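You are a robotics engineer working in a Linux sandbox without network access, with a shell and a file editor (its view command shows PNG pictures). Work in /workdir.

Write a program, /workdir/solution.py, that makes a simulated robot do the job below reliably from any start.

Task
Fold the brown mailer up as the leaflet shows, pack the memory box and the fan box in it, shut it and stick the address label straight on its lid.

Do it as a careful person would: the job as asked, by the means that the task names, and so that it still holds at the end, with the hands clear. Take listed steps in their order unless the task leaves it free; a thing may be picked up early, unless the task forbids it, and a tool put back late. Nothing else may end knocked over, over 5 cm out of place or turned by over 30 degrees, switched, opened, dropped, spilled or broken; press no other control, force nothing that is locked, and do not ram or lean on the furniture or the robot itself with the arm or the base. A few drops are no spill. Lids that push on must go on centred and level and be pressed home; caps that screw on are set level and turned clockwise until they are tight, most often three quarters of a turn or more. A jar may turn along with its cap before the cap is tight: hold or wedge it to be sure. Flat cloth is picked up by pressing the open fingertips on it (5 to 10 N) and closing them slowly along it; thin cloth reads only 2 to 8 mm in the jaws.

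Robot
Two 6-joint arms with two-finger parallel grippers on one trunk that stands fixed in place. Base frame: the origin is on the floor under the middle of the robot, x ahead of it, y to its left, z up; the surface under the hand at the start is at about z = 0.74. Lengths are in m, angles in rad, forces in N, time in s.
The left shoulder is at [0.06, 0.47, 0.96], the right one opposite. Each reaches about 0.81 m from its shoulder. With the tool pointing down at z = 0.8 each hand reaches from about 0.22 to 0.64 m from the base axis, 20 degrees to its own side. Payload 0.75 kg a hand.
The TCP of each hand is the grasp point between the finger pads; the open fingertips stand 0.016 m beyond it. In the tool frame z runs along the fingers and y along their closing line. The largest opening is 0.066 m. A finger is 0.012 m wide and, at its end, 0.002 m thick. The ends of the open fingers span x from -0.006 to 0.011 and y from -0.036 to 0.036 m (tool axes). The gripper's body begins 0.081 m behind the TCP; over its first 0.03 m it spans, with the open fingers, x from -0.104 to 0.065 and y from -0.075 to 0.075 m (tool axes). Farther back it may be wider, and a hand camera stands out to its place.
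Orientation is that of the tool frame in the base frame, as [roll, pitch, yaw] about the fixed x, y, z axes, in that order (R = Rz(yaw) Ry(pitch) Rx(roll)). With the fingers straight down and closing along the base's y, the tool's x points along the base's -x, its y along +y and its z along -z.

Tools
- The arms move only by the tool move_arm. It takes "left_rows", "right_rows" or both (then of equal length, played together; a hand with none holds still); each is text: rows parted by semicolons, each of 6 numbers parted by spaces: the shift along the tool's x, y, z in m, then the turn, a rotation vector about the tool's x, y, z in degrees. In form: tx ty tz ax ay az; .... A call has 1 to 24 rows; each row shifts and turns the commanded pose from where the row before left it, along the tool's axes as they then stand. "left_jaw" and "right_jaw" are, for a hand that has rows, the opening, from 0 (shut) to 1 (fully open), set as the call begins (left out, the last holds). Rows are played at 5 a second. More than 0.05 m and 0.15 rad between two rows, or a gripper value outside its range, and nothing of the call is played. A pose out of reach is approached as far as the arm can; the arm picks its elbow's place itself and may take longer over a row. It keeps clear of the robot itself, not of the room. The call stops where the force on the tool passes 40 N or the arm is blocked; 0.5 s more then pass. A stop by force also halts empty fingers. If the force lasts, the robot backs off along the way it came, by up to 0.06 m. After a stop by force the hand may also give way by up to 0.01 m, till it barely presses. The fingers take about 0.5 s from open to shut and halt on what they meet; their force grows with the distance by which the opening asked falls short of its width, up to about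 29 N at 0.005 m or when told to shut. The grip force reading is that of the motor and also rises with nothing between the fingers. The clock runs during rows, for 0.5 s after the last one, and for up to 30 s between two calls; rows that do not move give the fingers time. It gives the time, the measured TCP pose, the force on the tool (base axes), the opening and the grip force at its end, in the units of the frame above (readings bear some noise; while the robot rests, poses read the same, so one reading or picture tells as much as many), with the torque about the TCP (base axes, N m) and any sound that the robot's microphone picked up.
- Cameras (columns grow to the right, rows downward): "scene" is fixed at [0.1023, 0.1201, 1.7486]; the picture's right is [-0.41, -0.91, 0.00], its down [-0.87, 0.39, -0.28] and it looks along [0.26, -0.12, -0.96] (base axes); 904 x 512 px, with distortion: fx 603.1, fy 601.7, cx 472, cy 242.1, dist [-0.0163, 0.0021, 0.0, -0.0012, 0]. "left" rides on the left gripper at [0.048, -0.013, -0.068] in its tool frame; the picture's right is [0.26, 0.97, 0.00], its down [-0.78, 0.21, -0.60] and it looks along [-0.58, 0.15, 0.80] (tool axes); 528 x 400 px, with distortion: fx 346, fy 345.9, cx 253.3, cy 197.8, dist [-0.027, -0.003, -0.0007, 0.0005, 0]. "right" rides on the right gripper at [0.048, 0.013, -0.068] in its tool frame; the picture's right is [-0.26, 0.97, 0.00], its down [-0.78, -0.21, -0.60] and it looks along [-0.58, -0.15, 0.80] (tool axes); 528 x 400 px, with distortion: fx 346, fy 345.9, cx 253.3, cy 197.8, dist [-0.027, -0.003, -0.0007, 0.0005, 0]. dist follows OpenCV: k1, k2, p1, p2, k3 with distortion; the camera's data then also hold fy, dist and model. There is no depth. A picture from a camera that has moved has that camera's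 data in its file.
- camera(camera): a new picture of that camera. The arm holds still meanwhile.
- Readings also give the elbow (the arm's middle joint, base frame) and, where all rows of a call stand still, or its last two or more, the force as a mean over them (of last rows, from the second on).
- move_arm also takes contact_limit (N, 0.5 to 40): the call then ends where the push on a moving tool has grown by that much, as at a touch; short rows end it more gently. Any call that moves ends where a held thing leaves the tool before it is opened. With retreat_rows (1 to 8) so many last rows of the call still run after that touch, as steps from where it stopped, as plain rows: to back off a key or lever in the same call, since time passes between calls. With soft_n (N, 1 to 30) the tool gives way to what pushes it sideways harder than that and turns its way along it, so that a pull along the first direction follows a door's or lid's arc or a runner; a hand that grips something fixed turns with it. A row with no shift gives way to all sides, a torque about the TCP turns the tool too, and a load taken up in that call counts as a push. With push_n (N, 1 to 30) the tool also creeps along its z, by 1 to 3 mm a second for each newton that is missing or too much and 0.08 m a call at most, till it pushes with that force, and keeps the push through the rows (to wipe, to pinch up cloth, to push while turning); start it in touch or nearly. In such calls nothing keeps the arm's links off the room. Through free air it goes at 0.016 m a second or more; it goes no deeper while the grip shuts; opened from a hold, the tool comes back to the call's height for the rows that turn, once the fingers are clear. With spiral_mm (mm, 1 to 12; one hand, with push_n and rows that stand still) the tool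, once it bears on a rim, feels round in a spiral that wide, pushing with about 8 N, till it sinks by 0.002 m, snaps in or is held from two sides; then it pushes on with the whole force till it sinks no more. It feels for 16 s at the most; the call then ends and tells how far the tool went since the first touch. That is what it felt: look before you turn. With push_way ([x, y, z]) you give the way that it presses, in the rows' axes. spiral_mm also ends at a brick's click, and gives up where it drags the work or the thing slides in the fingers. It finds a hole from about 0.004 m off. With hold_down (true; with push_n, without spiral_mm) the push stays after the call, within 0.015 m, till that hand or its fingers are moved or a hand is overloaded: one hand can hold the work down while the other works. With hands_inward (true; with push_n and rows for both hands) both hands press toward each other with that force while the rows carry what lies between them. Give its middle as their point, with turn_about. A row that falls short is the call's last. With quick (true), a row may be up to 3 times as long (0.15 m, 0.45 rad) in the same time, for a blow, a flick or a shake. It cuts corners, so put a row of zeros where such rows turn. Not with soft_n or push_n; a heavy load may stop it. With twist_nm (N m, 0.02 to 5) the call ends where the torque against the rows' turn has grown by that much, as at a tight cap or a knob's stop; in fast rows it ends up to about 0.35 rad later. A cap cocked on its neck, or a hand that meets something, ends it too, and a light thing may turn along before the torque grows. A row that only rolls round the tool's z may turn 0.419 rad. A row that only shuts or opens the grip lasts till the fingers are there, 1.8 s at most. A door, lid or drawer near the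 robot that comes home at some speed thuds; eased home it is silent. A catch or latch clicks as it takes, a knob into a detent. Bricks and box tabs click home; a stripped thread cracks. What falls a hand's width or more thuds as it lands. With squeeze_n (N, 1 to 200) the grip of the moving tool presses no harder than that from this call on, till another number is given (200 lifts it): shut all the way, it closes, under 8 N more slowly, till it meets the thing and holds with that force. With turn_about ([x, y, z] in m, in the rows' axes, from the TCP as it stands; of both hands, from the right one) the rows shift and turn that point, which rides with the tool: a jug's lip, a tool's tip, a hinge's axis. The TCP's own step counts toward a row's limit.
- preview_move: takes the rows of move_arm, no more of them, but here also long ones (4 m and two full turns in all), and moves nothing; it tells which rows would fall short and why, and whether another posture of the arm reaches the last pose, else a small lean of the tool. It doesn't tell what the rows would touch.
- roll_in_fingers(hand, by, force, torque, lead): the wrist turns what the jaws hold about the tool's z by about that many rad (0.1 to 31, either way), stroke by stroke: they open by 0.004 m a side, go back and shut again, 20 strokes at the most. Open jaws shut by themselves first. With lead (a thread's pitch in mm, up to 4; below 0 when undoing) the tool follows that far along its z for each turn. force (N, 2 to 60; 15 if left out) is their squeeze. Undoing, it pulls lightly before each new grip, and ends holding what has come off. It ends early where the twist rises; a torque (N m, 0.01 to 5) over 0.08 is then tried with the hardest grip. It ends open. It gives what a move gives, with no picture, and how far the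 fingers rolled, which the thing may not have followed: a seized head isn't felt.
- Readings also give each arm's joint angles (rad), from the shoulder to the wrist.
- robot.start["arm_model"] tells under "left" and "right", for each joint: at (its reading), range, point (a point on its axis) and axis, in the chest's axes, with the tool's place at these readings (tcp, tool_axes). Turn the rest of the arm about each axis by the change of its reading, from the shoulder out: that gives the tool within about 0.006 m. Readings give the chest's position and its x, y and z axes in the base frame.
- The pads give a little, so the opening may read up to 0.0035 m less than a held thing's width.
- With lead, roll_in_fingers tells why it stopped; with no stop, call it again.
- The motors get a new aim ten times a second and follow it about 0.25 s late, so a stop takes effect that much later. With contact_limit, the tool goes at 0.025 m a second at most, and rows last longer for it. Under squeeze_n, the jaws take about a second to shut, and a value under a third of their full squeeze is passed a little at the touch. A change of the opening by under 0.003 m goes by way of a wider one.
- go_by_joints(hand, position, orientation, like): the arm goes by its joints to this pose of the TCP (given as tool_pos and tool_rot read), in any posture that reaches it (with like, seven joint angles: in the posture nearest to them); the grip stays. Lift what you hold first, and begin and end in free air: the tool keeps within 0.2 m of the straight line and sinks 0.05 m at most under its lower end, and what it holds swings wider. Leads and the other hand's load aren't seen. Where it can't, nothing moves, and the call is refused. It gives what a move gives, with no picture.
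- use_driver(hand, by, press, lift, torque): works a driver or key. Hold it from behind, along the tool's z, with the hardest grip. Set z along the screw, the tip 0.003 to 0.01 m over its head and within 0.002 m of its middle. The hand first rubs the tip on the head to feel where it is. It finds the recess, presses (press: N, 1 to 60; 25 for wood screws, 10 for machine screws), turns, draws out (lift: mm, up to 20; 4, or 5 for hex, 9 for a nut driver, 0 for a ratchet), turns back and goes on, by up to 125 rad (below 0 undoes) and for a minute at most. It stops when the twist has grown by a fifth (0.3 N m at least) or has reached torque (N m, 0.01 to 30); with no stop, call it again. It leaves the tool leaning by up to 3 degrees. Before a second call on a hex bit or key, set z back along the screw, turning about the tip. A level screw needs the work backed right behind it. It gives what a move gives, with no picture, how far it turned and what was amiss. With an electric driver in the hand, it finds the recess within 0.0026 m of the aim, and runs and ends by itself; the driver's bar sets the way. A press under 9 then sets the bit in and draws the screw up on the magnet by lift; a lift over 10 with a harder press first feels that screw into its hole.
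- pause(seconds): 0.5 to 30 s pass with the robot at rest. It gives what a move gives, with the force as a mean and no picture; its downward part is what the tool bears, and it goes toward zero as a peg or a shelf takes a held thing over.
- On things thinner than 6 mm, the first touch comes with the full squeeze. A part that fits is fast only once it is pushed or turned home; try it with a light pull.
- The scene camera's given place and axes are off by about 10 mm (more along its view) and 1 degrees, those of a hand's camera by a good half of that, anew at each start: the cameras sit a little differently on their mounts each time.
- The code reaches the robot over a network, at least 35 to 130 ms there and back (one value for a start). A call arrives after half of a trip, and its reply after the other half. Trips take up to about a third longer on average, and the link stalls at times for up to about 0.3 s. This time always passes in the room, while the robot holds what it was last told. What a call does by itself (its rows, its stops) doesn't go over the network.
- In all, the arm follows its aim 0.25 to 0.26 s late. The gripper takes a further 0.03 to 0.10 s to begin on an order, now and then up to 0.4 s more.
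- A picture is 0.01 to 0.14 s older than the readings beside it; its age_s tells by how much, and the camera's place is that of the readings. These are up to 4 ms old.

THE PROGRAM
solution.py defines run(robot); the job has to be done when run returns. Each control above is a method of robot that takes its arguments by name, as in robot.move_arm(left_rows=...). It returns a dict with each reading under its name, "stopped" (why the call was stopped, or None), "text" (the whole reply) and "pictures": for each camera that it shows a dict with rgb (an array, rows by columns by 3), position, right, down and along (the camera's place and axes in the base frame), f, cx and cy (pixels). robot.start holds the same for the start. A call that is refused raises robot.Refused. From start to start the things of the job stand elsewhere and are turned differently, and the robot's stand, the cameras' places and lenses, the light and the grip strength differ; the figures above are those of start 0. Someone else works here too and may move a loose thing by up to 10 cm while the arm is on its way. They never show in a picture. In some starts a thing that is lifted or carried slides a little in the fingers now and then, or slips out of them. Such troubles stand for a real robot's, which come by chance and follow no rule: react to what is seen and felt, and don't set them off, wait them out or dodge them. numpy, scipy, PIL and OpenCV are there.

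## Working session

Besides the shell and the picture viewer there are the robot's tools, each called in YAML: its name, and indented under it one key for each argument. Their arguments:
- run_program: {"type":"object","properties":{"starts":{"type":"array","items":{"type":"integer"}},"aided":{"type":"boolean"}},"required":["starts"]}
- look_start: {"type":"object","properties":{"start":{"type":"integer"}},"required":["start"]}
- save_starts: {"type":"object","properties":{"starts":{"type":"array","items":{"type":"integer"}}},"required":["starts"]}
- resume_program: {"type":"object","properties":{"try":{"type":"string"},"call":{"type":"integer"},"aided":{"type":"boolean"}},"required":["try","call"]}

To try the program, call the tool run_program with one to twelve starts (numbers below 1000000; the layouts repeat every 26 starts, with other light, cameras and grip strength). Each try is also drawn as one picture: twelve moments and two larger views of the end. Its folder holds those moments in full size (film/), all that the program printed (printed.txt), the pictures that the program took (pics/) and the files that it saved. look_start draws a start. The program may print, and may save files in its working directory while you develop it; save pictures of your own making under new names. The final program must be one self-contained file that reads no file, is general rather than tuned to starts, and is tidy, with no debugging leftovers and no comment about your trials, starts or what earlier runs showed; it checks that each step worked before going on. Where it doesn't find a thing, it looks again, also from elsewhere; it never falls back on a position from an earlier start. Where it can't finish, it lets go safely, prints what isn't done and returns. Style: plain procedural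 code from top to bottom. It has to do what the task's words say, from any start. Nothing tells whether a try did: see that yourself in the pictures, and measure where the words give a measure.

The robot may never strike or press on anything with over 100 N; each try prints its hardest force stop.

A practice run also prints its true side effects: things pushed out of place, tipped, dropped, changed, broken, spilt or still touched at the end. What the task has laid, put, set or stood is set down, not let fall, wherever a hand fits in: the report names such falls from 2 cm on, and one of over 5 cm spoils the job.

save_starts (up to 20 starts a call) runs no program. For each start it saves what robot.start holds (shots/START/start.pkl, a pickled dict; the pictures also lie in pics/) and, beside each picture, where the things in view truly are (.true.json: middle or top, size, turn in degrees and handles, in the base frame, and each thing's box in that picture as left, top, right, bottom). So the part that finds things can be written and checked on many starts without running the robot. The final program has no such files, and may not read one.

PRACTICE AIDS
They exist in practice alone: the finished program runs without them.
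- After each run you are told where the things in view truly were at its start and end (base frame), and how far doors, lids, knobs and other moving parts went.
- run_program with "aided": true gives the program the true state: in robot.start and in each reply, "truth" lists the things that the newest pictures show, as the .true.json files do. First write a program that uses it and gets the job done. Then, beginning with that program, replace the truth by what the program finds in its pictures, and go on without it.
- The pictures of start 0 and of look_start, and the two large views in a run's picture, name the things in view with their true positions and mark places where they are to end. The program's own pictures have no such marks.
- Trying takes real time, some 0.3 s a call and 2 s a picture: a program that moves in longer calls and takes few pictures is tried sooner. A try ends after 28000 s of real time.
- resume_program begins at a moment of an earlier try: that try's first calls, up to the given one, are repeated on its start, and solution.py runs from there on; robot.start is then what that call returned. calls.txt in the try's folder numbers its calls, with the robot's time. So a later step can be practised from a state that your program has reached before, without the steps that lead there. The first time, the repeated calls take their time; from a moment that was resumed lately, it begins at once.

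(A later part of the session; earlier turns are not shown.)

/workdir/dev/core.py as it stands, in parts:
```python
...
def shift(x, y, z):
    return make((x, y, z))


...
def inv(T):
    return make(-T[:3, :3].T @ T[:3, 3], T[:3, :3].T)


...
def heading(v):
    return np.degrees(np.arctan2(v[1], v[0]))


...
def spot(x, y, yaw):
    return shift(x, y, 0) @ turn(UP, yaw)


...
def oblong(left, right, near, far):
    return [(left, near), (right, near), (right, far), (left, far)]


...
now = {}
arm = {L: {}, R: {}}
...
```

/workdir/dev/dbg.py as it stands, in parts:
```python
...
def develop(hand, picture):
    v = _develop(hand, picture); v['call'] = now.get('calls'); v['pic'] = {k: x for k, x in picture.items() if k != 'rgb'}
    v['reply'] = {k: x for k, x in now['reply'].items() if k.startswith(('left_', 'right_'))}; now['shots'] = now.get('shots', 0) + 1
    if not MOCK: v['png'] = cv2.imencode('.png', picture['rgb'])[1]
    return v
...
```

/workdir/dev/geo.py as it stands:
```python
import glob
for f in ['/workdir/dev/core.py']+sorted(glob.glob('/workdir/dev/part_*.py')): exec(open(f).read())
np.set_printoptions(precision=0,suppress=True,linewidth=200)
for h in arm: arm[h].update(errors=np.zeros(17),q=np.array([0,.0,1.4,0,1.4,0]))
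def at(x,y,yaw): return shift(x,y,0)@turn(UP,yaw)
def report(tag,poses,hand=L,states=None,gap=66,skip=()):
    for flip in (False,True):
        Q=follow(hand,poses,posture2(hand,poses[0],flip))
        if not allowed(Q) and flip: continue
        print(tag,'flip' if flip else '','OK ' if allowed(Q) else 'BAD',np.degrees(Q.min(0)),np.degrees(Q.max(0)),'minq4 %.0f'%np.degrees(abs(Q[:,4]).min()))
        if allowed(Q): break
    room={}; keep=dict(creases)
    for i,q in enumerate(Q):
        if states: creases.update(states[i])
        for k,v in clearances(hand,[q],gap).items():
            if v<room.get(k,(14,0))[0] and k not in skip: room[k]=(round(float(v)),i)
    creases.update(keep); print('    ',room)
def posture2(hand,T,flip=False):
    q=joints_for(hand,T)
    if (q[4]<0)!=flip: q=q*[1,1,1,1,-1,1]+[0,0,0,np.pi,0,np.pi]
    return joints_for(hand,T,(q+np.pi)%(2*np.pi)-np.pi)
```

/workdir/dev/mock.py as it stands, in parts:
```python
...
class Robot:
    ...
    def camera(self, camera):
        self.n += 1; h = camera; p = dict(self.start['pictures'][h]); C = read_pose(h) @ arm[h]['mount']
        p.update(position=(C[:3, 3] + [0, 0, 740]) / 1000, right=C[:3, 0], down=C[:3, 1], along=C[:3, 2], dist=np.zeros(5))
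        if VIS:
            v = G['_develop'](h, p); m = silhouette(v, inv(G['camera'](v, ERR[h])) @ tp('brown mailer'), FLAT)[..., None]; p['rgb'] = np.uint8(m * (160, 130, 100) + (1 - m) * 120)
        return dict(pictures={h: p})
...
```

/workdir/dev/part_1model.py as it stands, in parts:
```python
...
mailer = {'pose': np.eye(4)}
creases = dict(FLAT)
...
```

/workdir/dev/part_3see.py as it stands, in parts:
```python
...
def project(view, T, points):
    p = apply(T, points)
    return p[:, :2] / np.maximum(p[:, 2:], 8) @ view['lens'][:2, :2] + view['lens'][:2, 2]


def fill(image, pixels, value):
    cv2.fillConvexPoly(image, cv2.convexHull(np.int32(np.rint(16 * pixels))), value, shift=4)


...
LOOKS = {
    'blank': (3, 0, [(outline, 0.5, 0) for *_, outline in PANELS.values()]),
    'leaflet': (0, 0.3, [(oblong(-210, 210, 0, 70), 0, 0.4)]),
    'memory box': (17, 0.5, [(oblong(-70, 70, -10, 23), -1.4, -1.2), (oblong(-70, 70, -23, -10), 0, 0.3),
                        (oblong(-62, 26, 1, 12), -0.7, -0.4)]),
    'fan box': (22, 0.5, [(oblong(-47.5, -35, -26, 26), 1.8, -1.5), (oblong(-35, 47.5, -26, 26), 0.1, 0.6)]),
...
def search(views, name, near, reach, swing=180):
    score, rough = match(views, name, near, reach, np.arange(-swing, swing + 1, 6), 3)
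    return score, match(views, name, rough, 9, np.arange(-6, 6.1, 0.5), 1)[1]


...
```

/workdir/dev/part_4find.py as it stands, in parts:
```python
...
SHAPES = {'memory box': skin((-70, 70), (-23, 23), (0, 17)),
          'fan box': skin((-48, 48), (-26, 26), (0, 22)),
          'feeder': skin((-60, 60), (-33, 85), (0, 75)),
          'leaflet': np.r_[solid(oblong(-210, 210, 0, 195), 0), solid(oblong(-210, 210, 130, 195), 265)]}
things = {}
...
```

View /tmp/a.png

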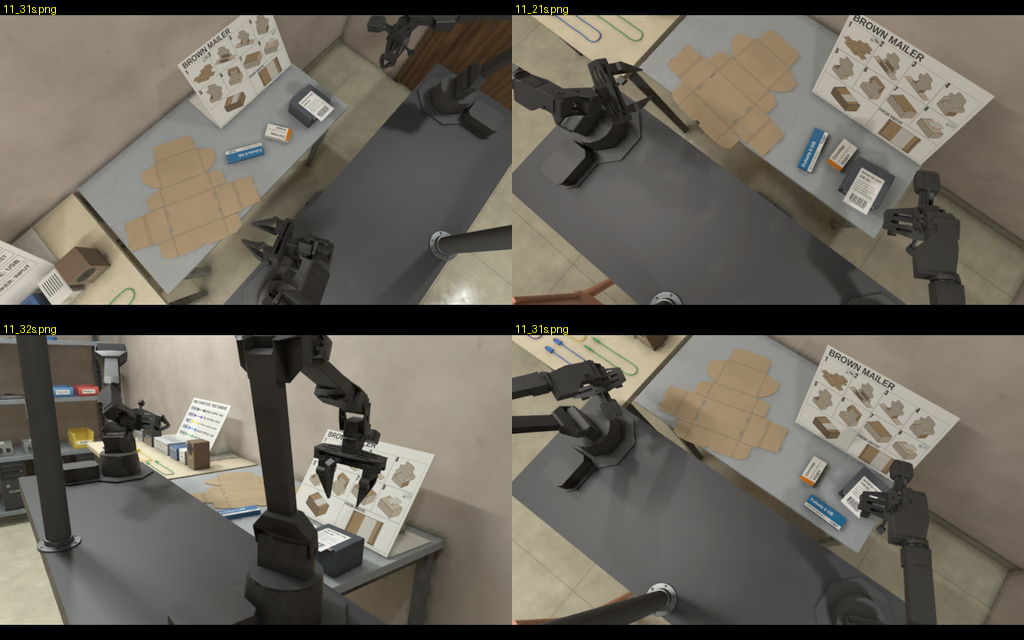

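```bash
cd /workdir; cat > dev/data.py <<'E'
exec(open('/workdir/dev/geo.py').read())
import pickle,sys,time
np.set_printoptions(precision=1)
def log(*a,**k): pass
def keep(*a,**k): pass
def xyw(T): return '(%.1f,%.1f,%.1f)' % (*T[:2, 3], heading(T[:, 0]))
def short(n): return ''.join(w[0] for w in n.split())
def records(d,kind=None):
    V={}; f=open(d+'/data.pkl','rb')
    while True:
        try: r=pickle.load(f)
        except EOFError: return
        r['views']=[V.setdefault(v['call'],v) for v in r['views']]
        if kind in (None,r['kind']): yield r
def load(r):
    for h in arm: arm[h].update(r['arm'][h])
    mailer.update(r['mailer']); creases.update(r['creases']); things.update(r['things']); out=[]
    for v in r['views']:
        now['reply']=v['reply']; rgb=cv2.imdecode(v['png'],1); out.append(dict(develop(v['hand'],dict(v['pic'],rgb=rgb)),rgb=rgb,call=v['call']))
    return out
def true_thing(r,n):
    t=r['T'][n]; return r['G']@spot(t['centre'][0]*1000,t['centre'][1]*1000,t['yaw'])
def sheet(tiles,cols,out='/tmp/a.png'):
    tiles=tiles+[0*tiles[0]]*(-len(tiles)%cols); cv2.imwrite(out,np.vstack([np.hstack(tiles[i:i+cols]) for i in range(0,len(tiles),cols)])[...,::-1])
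E
cat > /tmp/t.py <<'E'
exec(open('/workdir/dev/data.py').read())
tiles=[]
for s in (7,10,16,21):
    for r in records(f'runs/053_start{s}','thing'):
        if r['name']=='feeder':
            V=load(r); o=[]
            for pat in (LOOKS['feeder'][2],[(oblong(-50,50,-31,70),0,-.1),(oblong(-38,38,-57,57),0,.7),(oblong(-26,26,-46,-24),0,.3)],[(oblong(-38,38,-57,57),0,.7),(oblong(-26,26,-46,-24),0,.3)]):
                LOOKS['x']=(75,0,pat); sc,P=search(V,'x',spot(440,-120,-90),360); W=[dict(v,seen=v['seen'].copy()) for v in V]
                for v in W: fill(v['seen'],project(v,inv(camera(v))@P,SHAPES['feeder']*[1,1.7,1]-[0,20,0]),0)
                o.append('%.2f/%.2f %s'%(sc,search(W,'x',spot(440,-120,-90),360)[0],xyw(inv(true_thing(r,'address label'))@P)))
            print(s,*o)
        if r['name']!='leaflet': continue
        V=load(r); B=true_thing(r,'mailer leaflet')@shift(0,-96,0); sc,P=search(V,'leaflet',spot(600,-100,-90),170,18); print(s,'%.2f'%sc,xyw(P),xyw(inv(B)@P))
        for v in V:
            im=v['rgb'].copy(); im[v['seen']==0]//=2; c=project(v,inv(camera(v))@B,[(-210,130,265),(-210,0,0),(210,0,0),(210,130,265)]); cv2.polylines(im,[np.int32(c)],False,(0,255,0)); tiles.append(cv2.resize(im,None,fx=.5,fy=.5,interpolation=cv2.INTER_AREA))
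sheet(tiles,6)
E
python3 /tmp/t.py
```

```text
7 0.57/0.24 (1.2,-1.5,-0.0) 0.81/0.40 (1.2,-1.8,-0.0) 0.88/0.42 (1.2,-1.8,-0.0)
7 0.25 (596.7,-6.4,-93.0) (-76.8,0.9,-0.0)
7 0.50/0.24 (0.9,-1.5,-0.0) 0.68/0.35 (0.2,-1.8,-0.0) 0.72/0.38 (0.2,-1.8,-0.0)
10 0.50/0.30 (0.6,0.6,-0.3) 0.87/0.48 (0.6,0.6,0.2) 0.93/0.50 (0.6,0.6,0.2)
10 0.43 (518.0,-105.0,-89.0) (27.9,0.8,-0.3)
10 0.52/0.19 (0.6,0.6,0.2) 0.81/0.32 (0.7,-0.4,0.2) 0.87/0.34 (0.7,-0.4,0.2)
16 0.50/0.21 (0.5,-0.1,-0.3) 0.81/0.31 (-0.2,-0.3,-0.3) 0.86/0.33 (-0.2,-0.3,-0.3)
16 0.31 (593.0,-90.0,-90.5) (1.7,1.2,-0.3)
16 0.51/0.18 (0.4,-0.2,-0.3) 0.71/0.29 (0.4,-1.2,-0.3) 0.76/0.29 (0.4,-1.2,-0.3)
21 0.46/0.23 (1.3,1.0,-0.6) 0.79/0.36 (1.3,1.0,-0.6) 0.85/0.38 (1.3,1.0,-0.6)
21 0.34 (529.0,-52.0,-88.0) (26.4,3.4,-0.1)
21 0.60/0.18 (0.9,0.9,-0.6) 0.65/0.26 (1.3,1.0,-0.1) 0.69/0.25 (1.3,1.0,-0.1)
```

View /tmp/a.png

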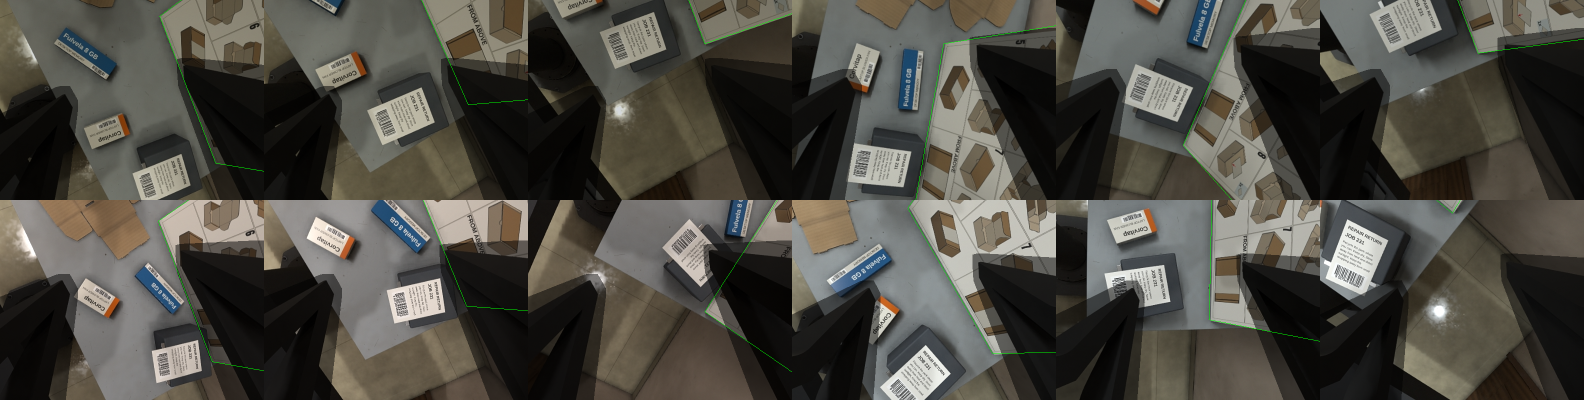

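```bash
cd /workdir; ls -la dev; wc -l dev/*.py
```

```text
total 5120
drwxr-xr-x 3 agent agent    4096 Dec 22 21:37 .
drwxr-xr-x 7 agent agent    4096 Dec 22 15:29 ..
-rwxr-xr-x 1 agent agent     805 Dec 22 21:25 b
-rw-r--r-- 1 agent agent 5071287 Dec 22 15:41 cal.pkl
-rw-r--r-- 1 agent agent    2301 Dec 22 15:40 calfit.py
-rw-r--r-- 1 agent agent    2911 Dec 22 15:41 calfit2.py
-rw-r--r-- 1 agent agent    3418 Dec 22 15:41 calfit3.py
-rw-r--r-- 1 agent agent    1005 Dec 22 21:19 caltest.py
-rw-r--r-- 1 agent agent     783 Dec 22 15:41 calvals.py
-rw-r--r-- 1 agent agent   13302 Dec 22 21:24 core.py
-rw-r--r-- 1 agent agent    1157 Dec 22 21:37 data.py
-rw-r--r-- 1 agent agent    6428 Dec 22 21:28 dbg.py
-rw-r--r-- 1 agent agent    4545 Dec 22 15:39 flatfit.py
-rw-r--r-- 1 agent agent    1148 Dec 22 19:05 geo.py
-rw-r--r-- 1 agent agent    1307 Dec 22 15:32 kin.py
-rw-r--r-- 1 agent agent    1655 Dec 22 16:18 layouts.py
-rw-r--r-- 1 agent agent    5240 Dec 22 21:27 mock.py
-rw-r--r-- 1 agent agent     618 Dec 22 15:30 mont.py
drwxr-xr-x 2 agent agent    4096 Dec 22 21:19 old
-rw-r--r-- 1 agent agent    3064 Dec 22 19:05 opt.py
-rw-r--r-- 1 agent agent    3173 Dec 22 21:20 part_1model.py
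-rw-r--r-- 1 agent agent    6912 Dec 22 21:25 part_2travel.py
-rw-r--r-- 1 agent agent   13913 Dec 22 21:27 part_3see.py
-rw-r--r-- 1 agent agent    6383 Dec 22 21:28 part_4find.py
-rw-r--r-- 1 agent agent   10885 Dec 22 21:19 part_5erect.py
-rw-r--r-- 1 agent agent    2705 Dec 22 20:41 part_7shut.py
-rw-r--r-- 1 agent agent     518 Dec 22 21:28 part_9run.py
-rwxr-xr-x 1 agent agent     319 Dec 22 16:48 r
-rw-r--r-- 1 agent agent     800 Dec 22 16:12 top.py
   29 dev/calfit.py
   38 dev/calfit2.py
   50 dev/calfit3.py
   16 dev/caltest.py
    1 dev/calvals.py
  377 dev/core.py
   24 dev/data.py
   94 dev/dbg.py
   57 dev/flatfit.py
   21 dev/geo.py
   18 dev/kin.py
   25 dev/layouts.py
   68 dev/mock.py
   12 dev/mont.py
   52 dev/opt.py
   69 dev/part_1model.py
  154 dev/part_2travel.py
  291 dev/part_3see.py
  143 dev/part_4find.py
  293 dev/part_5erect.py
   73 dev/part_7shut.py
   13 dev/part_9run.py
   11 dev/top.py
 1929 total
```

```bash
cd /workdir/dev; cat core.py part_1model.py
```

```text
"""Folds the mailer, packs the two boxes, shuts it and sticks the label on.

Lengths are in mm. The world frame is the robot's base frame with z = 0 on the table.
The mailer's frame lies under the middle of its floor: x to the right, y to the lid, z up.
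A pose is a 4 x 4 matrix; that of a hand has its origin between the two fingertips.
"""
import re
from contextlib import suppress
from functools import lru_cache
from itertools import islice, permutations

import cv2
import numpy as np
from scipy.ndimage import map_coordinates
from scipy.optimize import least_squares
from scipy.spatial import ConvexHull, cKDTree
from scipy.spatial.transform import Rotation

L, R = 'left', 'right'
OTHER = {L: R, R: L}
UP = np.array([0., 0., 1.])


class Failed(Exception):
    """A step of the job that could not be done."""


# ---------------------------------------------------------------- geometry

def unit(v):
    return np.asarray(v, float) / np.linalg.norm(v)


def make(p=(0, 0, 0), rot=None):
    T = np.eye(4)
    T[:3, 3] = p
    if rot is not None:
        T[:3, :3] = rot
    return T


def shift(x, y, z):
    return make((x, y, z))


def spin(vector):
    return cv2.Rodrigues(np.asarray(vector, float))[0]


def spin_of(T):
    return Rotation.from_matrix(T[:3, :3]).as_rotvec()


def turn(axis, degrees, about=(0, 0, 0)):
    rot = spin(unit(axis) * np.radians(degrees))
    return make(about - rot @ np.asarray(about, float), rot)


def inv(T):
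    return make(-T[:3, :3].T @ T[:3, 3], T[:3, :3].T)


def apply(T, points):
    return np.asarray(points, float) @ T[:3, :3].T + T[:3, 3]


def sin(degrees):
    return np.sin(np.radians(degrees))


def cos(degrees):
    return np.cos(np.radians(degrees))


def heading(v):
    return np.degrees(np.arctan2(v[1], v[0]))


def tool(p, roll, tilt=0, toward=0):
    """Fingertips at p with the camera's side facing roll, then tilted to point toward a heading."""
    T = turn((sin(toward), -cos(toward), 0), tilt) @ turn(UP, roll) @ turn((1, 0, 0), 180)
    return make(p, T[:3, :3])


def spot(x, y, yaw):
    return shift(x, y, 0) @ turn(UP, yaw)


def above(T, height):
    return shift(0, 0, height) @ T


def behind(T, distance):
    return T @ shift(0, 0, -distance)


def oblong(left, right, near, far):
    return [(left, near), (right, near), (right, far), (left, far)]


def solid(outline, *heights):
    return np.array([(u, v, z) for z in heights for u, v in outline], float)


def between(A, B, step=35, angle=6.3):
    rv = spin_of(inv(A) @ B)
    way = B[:3, 3] - A[:3, 3]
    n = int(max(1, np.ceil(np.linalg.norm(way) / step), np.ceil(np.degrees(np.linalg.norm(rv)) / angle)))
    return [make(A[:3, 3] + way * i / n, A[:3, :3] @ spin(rv * i / n)) for i in range(1, n + 1)]


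# ---------------------------------------------------------------- the arms

TABLE = 740.
SIDE = {L: -1, R: 1}
SHOULDER = {L: np.array([60., 470., 220.]), R: np.array([60., -470., 220.])}
UPPER_ARM, FOREARM, HAND, BEND = np.hypot(300, 59.55), 300., 199.8, np.arctan2(59.55, 300)
TIP = shift(3.6, 0, 17)
LOW = np.array([-3.02, -1.78, 0.3, -3.02, -1.8, -3.02])
HIGH = np.array([3.02, 1.205, 3.07, 3.02, 2.17, 3.02])
STIFFNESS = np.array([54., 300., 250., 20., 50., 10.])

now = {}
arm = {L: {}, R: {}}


def about_y(a):
    c, s = np.cos(a), np.sin(a)
    return np.array([[c, 0, s], [0, 1, 0], [-s, 0, c]])


def about_z(a):
    c, s = np.cos(a), np.sin(a)
    return np.array([[c, -s, 0], [s, c, 0], [0, 0, 1]])


def forward(hand, q):
    """The TCP's pose as the robot reckons it from its joints."""
    s = SIDE[hand]
    waist = about_z(s * q[0])
    fore = waist @ about_y(q[1] + q[2])
    rot = fore @ about_z(s * q[3]) @ about_y(q[4]) @ about_z(s * q[5])
    elbow = SHOULDER[hand] + UPPER_ARM * (waist @ about_y(q[1] + BEND))[:, 2]
    return make(elbow + FOREARM * fore[:, 2] + HAND * rot[:, 2], rot)


def backward(hand, T, near):
    """The joints for a TCP pose that lie nearest to the given ones; too far a pose breaks the elbow's limit."""
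    s = SIDE[hand]
    w = T[:3, 3] - HAND * T[:3, 2] - SHOULDER[hand]
    d = min(np.linalg.norm(w), UPPER_ARM + FOREARM - 1e-6)
    q0 = s * np.arctan2(w[1], w[0])
    q1 = (np.arctan2(np.hypot(w[0], w[1]), w[2]) - BEND
          - np.arccos((UPPER_ARM ** 2 + d * d - FOREARM ** 2) / (2 * UPPER_ARM * d)))
    q2 = np.pi + BEND - np.arccos((UPPER_ARM ** 2 + FOREARM ** 2 - d * d) / (2 * UPPER_ARM * FOREARM))
    M = (about_z(s * q0) @ about_y(q1 + q2)).T @ T[:3, :3]
    pitch = np.arccos(np.clip(M[2, 2], -1, 1))
    changes = [np.array([q0, q1, q2, s * np.arctan2(f * M[1, 2], f * M[0, 2]), f * pitch,
                         s * np.arctan2(f * M[2, 1], -f * M[2, 0])]) - near for f in (1, -1)]
    return near + min(((c + np.pi) % (2 * np.pi) - np.pi for c in changes), key=lambda c: c @ c)


def base_error(hand, errors):
    return make(SHOULDER[hand] + errors[12:15], spin([errors[15], errors[16], 0])) @ make(-SHOULDER[hand])


def true_pose(hand, q, errors=None):
    """Where the fingertips really are; errors: camera mount (6), joint offsets (6), arm base (5)."""
    errors = arm[hand]['errors'] if errors is None else errors
    return base_error(hand, errors) @ forward(hand, q + errors[6:12]) @ TIP


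def joints_for(hand, T, near=None):
    errors = arm[hand]['errors']
    near = arm[hand]['q'] if near is None else near
    return backward(hand, inv(base_error(hand, errors)) @ T @ inv(TIP), near + errors[6:12]) - errors[6:12]


def mount(hand, errors=None):
    """The camera's pose in the fingertips' frame."""
    errors = arm[hand]['errors'] if errors is None else errors
    stated = arm[hand]['mount']
    return inv(TIP) @ make(stated[:3, 3] + errors[:3], spin(errors[3:6]) @ stated[:3, :3])


def follow(hand, path, near=None):
    joints = []
    for T in path:
        near = joints_for(hand, T, near)
        joints.append(near)
    return np.array(joints)


def allowed(q):
    return bool(np.all((q > LOW) & (q < HIGH)))


def read_pose(hand):
    reply = now['reply']
    return make(np.array(reply[hand + '_tool_pos']) * 1000 - TABLE * UP,
                Rotation.from_euler('xyz', reply[hand + '_tool_rot']).as_matrix())


def stated_pose(picture):
    axes = Rotation.from_matrix(np.column_stack([picture[key] for key in ('right', 'down', 'along')]))
    return make(np.array(picture['position']) * 1000 - TABLE * UP, axes.as_matrix())


def read_joints(hand):
    return backward(hand, read_pose(hand), np.delete(now['reply'][hand + '_joint angles'], 2))


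def where(hand):
    return true_pose(hand, read_joints(hand))


def aim(hand):
    return true_pose(hand, arm[hand]['q'])


def width(hand):
    return now['reply'][hand + '_width'] * 1000


def force(hand):
    return np.array(now['reply'][hand + '_ft_force'])


def lag(q, way):
    """How far the joints stay behind their command, from friction and from the arm's weight."""
    s, c = np.sin([q[1] + q[2], q[3], q[4]]), np.cos([q[1] + q[2], q[3], q[4]])
    elbow = 3.09 * s[0] + 0.54 * (s[0] * c[2] + c[0] * c[1] * s[2])
    shoulder = 5.82 * np.sin(q[1] + BEND) + elbow
    stick = np.array([4.6, 2.6 + 1.65 * abs(shoulder), 3 * elbow, 3.5, 3, 6.7])
    sag = np.array([0, 2.4 * shoulder + 2, 4.3 * elbow, -8.6 * s.prod(), -2, 0])
    return (stick * way - sag) / 1000


def give(hand, q, push):
    """How far the joints yield when the fingertips push with this force."""
    tips = np.array([(forward(hand, q + dq) @ TIP)[:3, 3] for dq in np.r_[np.eye(6), np.zeros((1, 6))] * 1e-3])
    return (tips[:6] - tips[6]) @ push / STIFFNESS


def take_over(hand):
    arm[hand].update(command=read_joints(hand), q=read_joints(hand), way=np.zeros(6), press=0 * UP, exact=False)


def begin(robot):
    now.update(robot=robot, reply=robot.start)
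    for hand in arm:
        arm[hand].update(errors=np.zeros(17), load=np.zeros((0, 3)),
                         mount=inv(read_pose(hand)) @ stated_pose(robot.start['pictures'][hand]))
        take_over(hand)


def commands_for(hand, joints, press):
    a = arm[hand]
    commands = [a['command']]
    for q, level in zip(joints, np.linspace(a['press'], press, len(joints) + 1)[1:]):
        change = q - a['q'] + give(hand, q, level - a['press'])
        a.update(way=np.clip(a['way'] + 300 * change, -1, 1), q=q, press=level)
        commands.append(np.clip(q + lag(q, a['way']) + give(hand, q, level), LOW - 0.015, HIGH + 0.015))
    a['command'] = commands[-1]
    return commands


def rows_through(hand, commands):
    poses = [forward(hand, q) for q in commands]
    steps = [inv(A) @ B for A, B in zip(poses, poses[1:])]
    return [np.r_[step[:3, 3] / 1000, np.degrees(spin_of(step))] for step in steps]


def rows_needed(hand, first, last):
    count = int(np.abs(last - first).max() / 0.2) + 1
    while any(np.linalg.norm(row[:3]) > 0.042 or np.linalg.norm(row[3:]) > 8.2
              for row in rows_through(hand, np.linspace(first, last, count + 1))):
        count += 1
    return count


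def send(commands, jaws, options):
    """Plays joint commands as rows. A stop makes both arms forget their command, and with it their push."""
    steps = {hand: [path[0]] for hand, path in commands.items()}
    for i in range(min(map(len, commands.values())) - 1):
        count = max(rows_needed(hand, *path[i:i + 2]) for hand, path in commands.items())
        for hand, path in commands.items():
            steps[hand] += list(np.linspace(*path[i:i + 2], count + 1)[1:])
    total = min(map(len, steps.values()))
    for first in range(0, total - 1, 24):
        call = {hand + '_jaw': float(np.clip(gap / 66, 0, 1)) for hand, gap in jaws.items() if not first}
        for hand in steps:
            rows = rows_through(hand, steps[hand][first:first + 25])
            call[hand + '_rows'] = ';'.join(' '.join('%.6f' % v for v in row) for row in rows)
        reply = now['reply'] = now['robot'].move_arm(**call, **options)
        trouble = reply['stopped'] or next((key for key in reply if 'out of reach' in key), None)
        if trouble and 'held thing' in trouble:
            row = re.search(r'row (\d+)', trouble)
            done = min(first + (int(row[1]) if row else 24), total - 1)
            return send({hand: [read_joints(hand), *steps.get(hand, [arm[hand]['command']] * total)[done:]]
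                         for hand in arm}, {}, {})
        if trouble:
            for hand in arm:
                take_over(hand)
            raise Failed(trouble)
    for hand in commands:
        a = arm[hand]
        if abs(read_joints(hand)[3] - a['q'][3]) > np.pi / 2:
            a.update({key: backward(hand, forward(hand, a[key]), read_joints(hand)) for key in ('q', 'command')})


def play(joints, jaws=None, presses=None, **options):
    """Takes the arms through equally long lists of joint angles."""
    for hand, path in joints.items():
        if not allowed(path):
            raise Failed('the %s arm does not reach' % hand)
    send({hand: commands_for(hand, path, (presses or {}).get(hand, arm[hand]['press']))
          for hand, path in joints.items()}, jaws or {}, options)


def route(hand, poses, step=35, angle=6.3):
    path, last = [], aim(hand)
    for T in poses:
        path += between(last, T, step, angle)
        last = T
    return path


def move(hand, *poses, step=35, angle=6.3, jaw=None, press=None, **options):
    play({hand: follow(hand, route(hand, poses, step, angle))}, None if jaw is None else {hand: jaw},
         None if press is None else {hand: press}, **options)


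def grip(hand, gap, **options):
    move(hand, aim(hand), aim(hand), jaw=gap, **options)
    return width(hand)


def bear(hand, newtons):
    move(hand, aim(hand), aim(hand), aim(hand), press=-newtons * UP)


def settle(hand, T, within=1, axes=(1, 1, 1)):
    """Goes to a pose and aims past it by as much as the fingertips fall short."""
    move(hand, T, step=8)
    for _ in range(3):
        short = (T - where(hand))[:3, 3] * axes
        if np.linalg.norm(short) > within:
            move(hand, make(np.clip(0.8 * short, -4, 4)) @ aim(hand))


def wait(seconds):
    now['reply'] = now['robot'].pause(seconds=seconds)


def slack(joints):
    """Degrees by which the joints stay off their stops, the wrist off straight and the elbow off stretched."""
    return np.degrees(min((joints - LOW).min(), (HIGH - joints).min(), np.abs(joints[:, 4]).min() + 0.02,
                          joints[:, 2].min() - 0.85))


def posture(hand, *poses):
    """The joints at the first pose with the wrist on the side that suits all the poses better."""
    q = joints_for(hand, poses[0])
    both = [joints_for(hand, poses[0], (near + np.pi) % (2 * np.pi) - np.pi)
            for near in (q, q * [1, 1, 1, 1, -1, 1] + [0, 0, 0, np.pi, 0, np.pi])]
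    return max(both, key=lambda q: min((HIGH - np.abs(follow(hand, poses, q)))[:, 3:].min(), 0.3) - 0.05 * abs(q[3]))


def reset(hand):
    """Gives the arm its pose outright, after which the commanded pose is known exactly."""
    q = arm[hand]['q'] + lag(arm[hand]['q'], 0)
    T = forward(hand, q)
    now['reply'] = now['robot'].go_by_joints(
        hand=hand, position=list((T[:3, 3] + TABLE * UP) / 1000), like=list(np.insert(q, 2, 0)),
        orientation=list(Rotation.from_matrix(T[:3, :3]).as_euler('xyz')))
    arm[hand].update(command=q, way=np.zeros(6), exact=True)


# ---------------------------------------------------------------- the mailer

def both_halves(half):
    return half + [(-u, v) for u, v in half[::-1]]


# Each panel: the panel it hangs on, a point of its crease, the way it leads out, its outline on the flat blank.
PANELS = {
    'floor': (None, (0, 0), 0, both_halves([(93.3, -56.5), (93.3, 56.5)])),
    'front': ('floor', (0, -56.5), -90,
              both_halves([(3, -114.3), (8.3, -117.8), (10.8, -124.5), (90, -124.5), (90, -56.5)])),
    'back': ('floor', (0, 56.5), 90, both_halves([(90, 56.5), (90, 124.7)])),
    'lid': ('back', (0, 124.7), 90, both_halves([(82, 124.7), (82, 234)])),
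    'tuck': ('lid', (0, 234), 90,
             both_halves([(77.2, 234), (77.2, 277), (75.7, 284), (71.5, 290.5), (65, 294.8), (58, 296.3)]))}
for side, sign in SIDE.items():
    ear = [(90, 59.5), (139.5, 59.5), (142.5, 62.5), (142.5, 106.4), (118, 120.6), (90, 122.5)]
    for name, parent, outline in (
            ('front ear', 'front', [(u, -v) for u, v in ear[::-1]]),
            ('back ear', 'back', ear),
            ('outer', 'floor', [(93.3, -58), (161.3, -58), (161.3, 58), (93.3, 58)]),
            ('top', side + ' outer', [(161.3, -54), (168.1, -53.7), (168.1, 53.7), (161.3, 54)]),
            ('inner', side + ' top', [(168.1, -53.7), (234, -50.8), (234, 50.8), (168.1, 53.7)]),
            ('wing', 'lid', [(82, 127), (92, 128.6), (102, 133), (112.1, 140.4), (122.1, 150.4), (133.5, 164),
                             (141.5, 175), (141.5, 207.3), (82, 228.4)])):
        PANELS[side + ' ' + name] = (parent, (sign * outline[0][0], 0), 90 - 90 * sign,
                                     [(sign * u, v) for u, v in outline[::sign]])
SLABS = {name: solid(outline, 0, 3) for name, (*_, outline) in PANELS.items()}
FLAT = dict.fromkeys(PANELS, 0.)


@lru_cache(maxsize=999)
def crease(name, angle):
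    _, point, out, _ = PANELS[name]
    return turn((sin(out), -cos(out), 0), angle, (*point, 1.5))


def panel(angles, name):
    """Takes points of the flat blank to where they lie in the mailer's frame with the creases at these angles."""
    parent = PANELS[name][0]
    return np.eye(4) if parent is None else panel(angles, parent) @ crease(name, angles[name])


def bite(u, v, toward, hand_up):
    """A hand that holds the flat blank at (u, v) between its pads, pointing toward a heading; hand_up is 1 or -1."""
    z, y = np.array([cos(toward), sin(toward), 0]), hand_up * UP
    return make((u, v, 1.5), np.column_stack([np.cross(y, z), y, z]))


def folding(name, hold, first, *later):
    """The poses of a hand that holds a panel while the creases go through these angles."""
    poses = [panel(first, name) @ hold]
    for change in later:
        n = int(sum(abs(angle - first[key]) for key, angle in change.items()) / 5.5) + 1
        for i in range(1, n + 1):
            angles = {**first, **{key: first[key] + (angle - first[key]) * i / n for key, angle in change.items()}}
            poses.append(panel(angles, name) @ hold)
        first = angles
    return poses


mailer = {'pose': np.eye(4)}
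creases = dict(FLAT)


def placed(name):
    return mailer['pose'] @ panel(creases, name)
```

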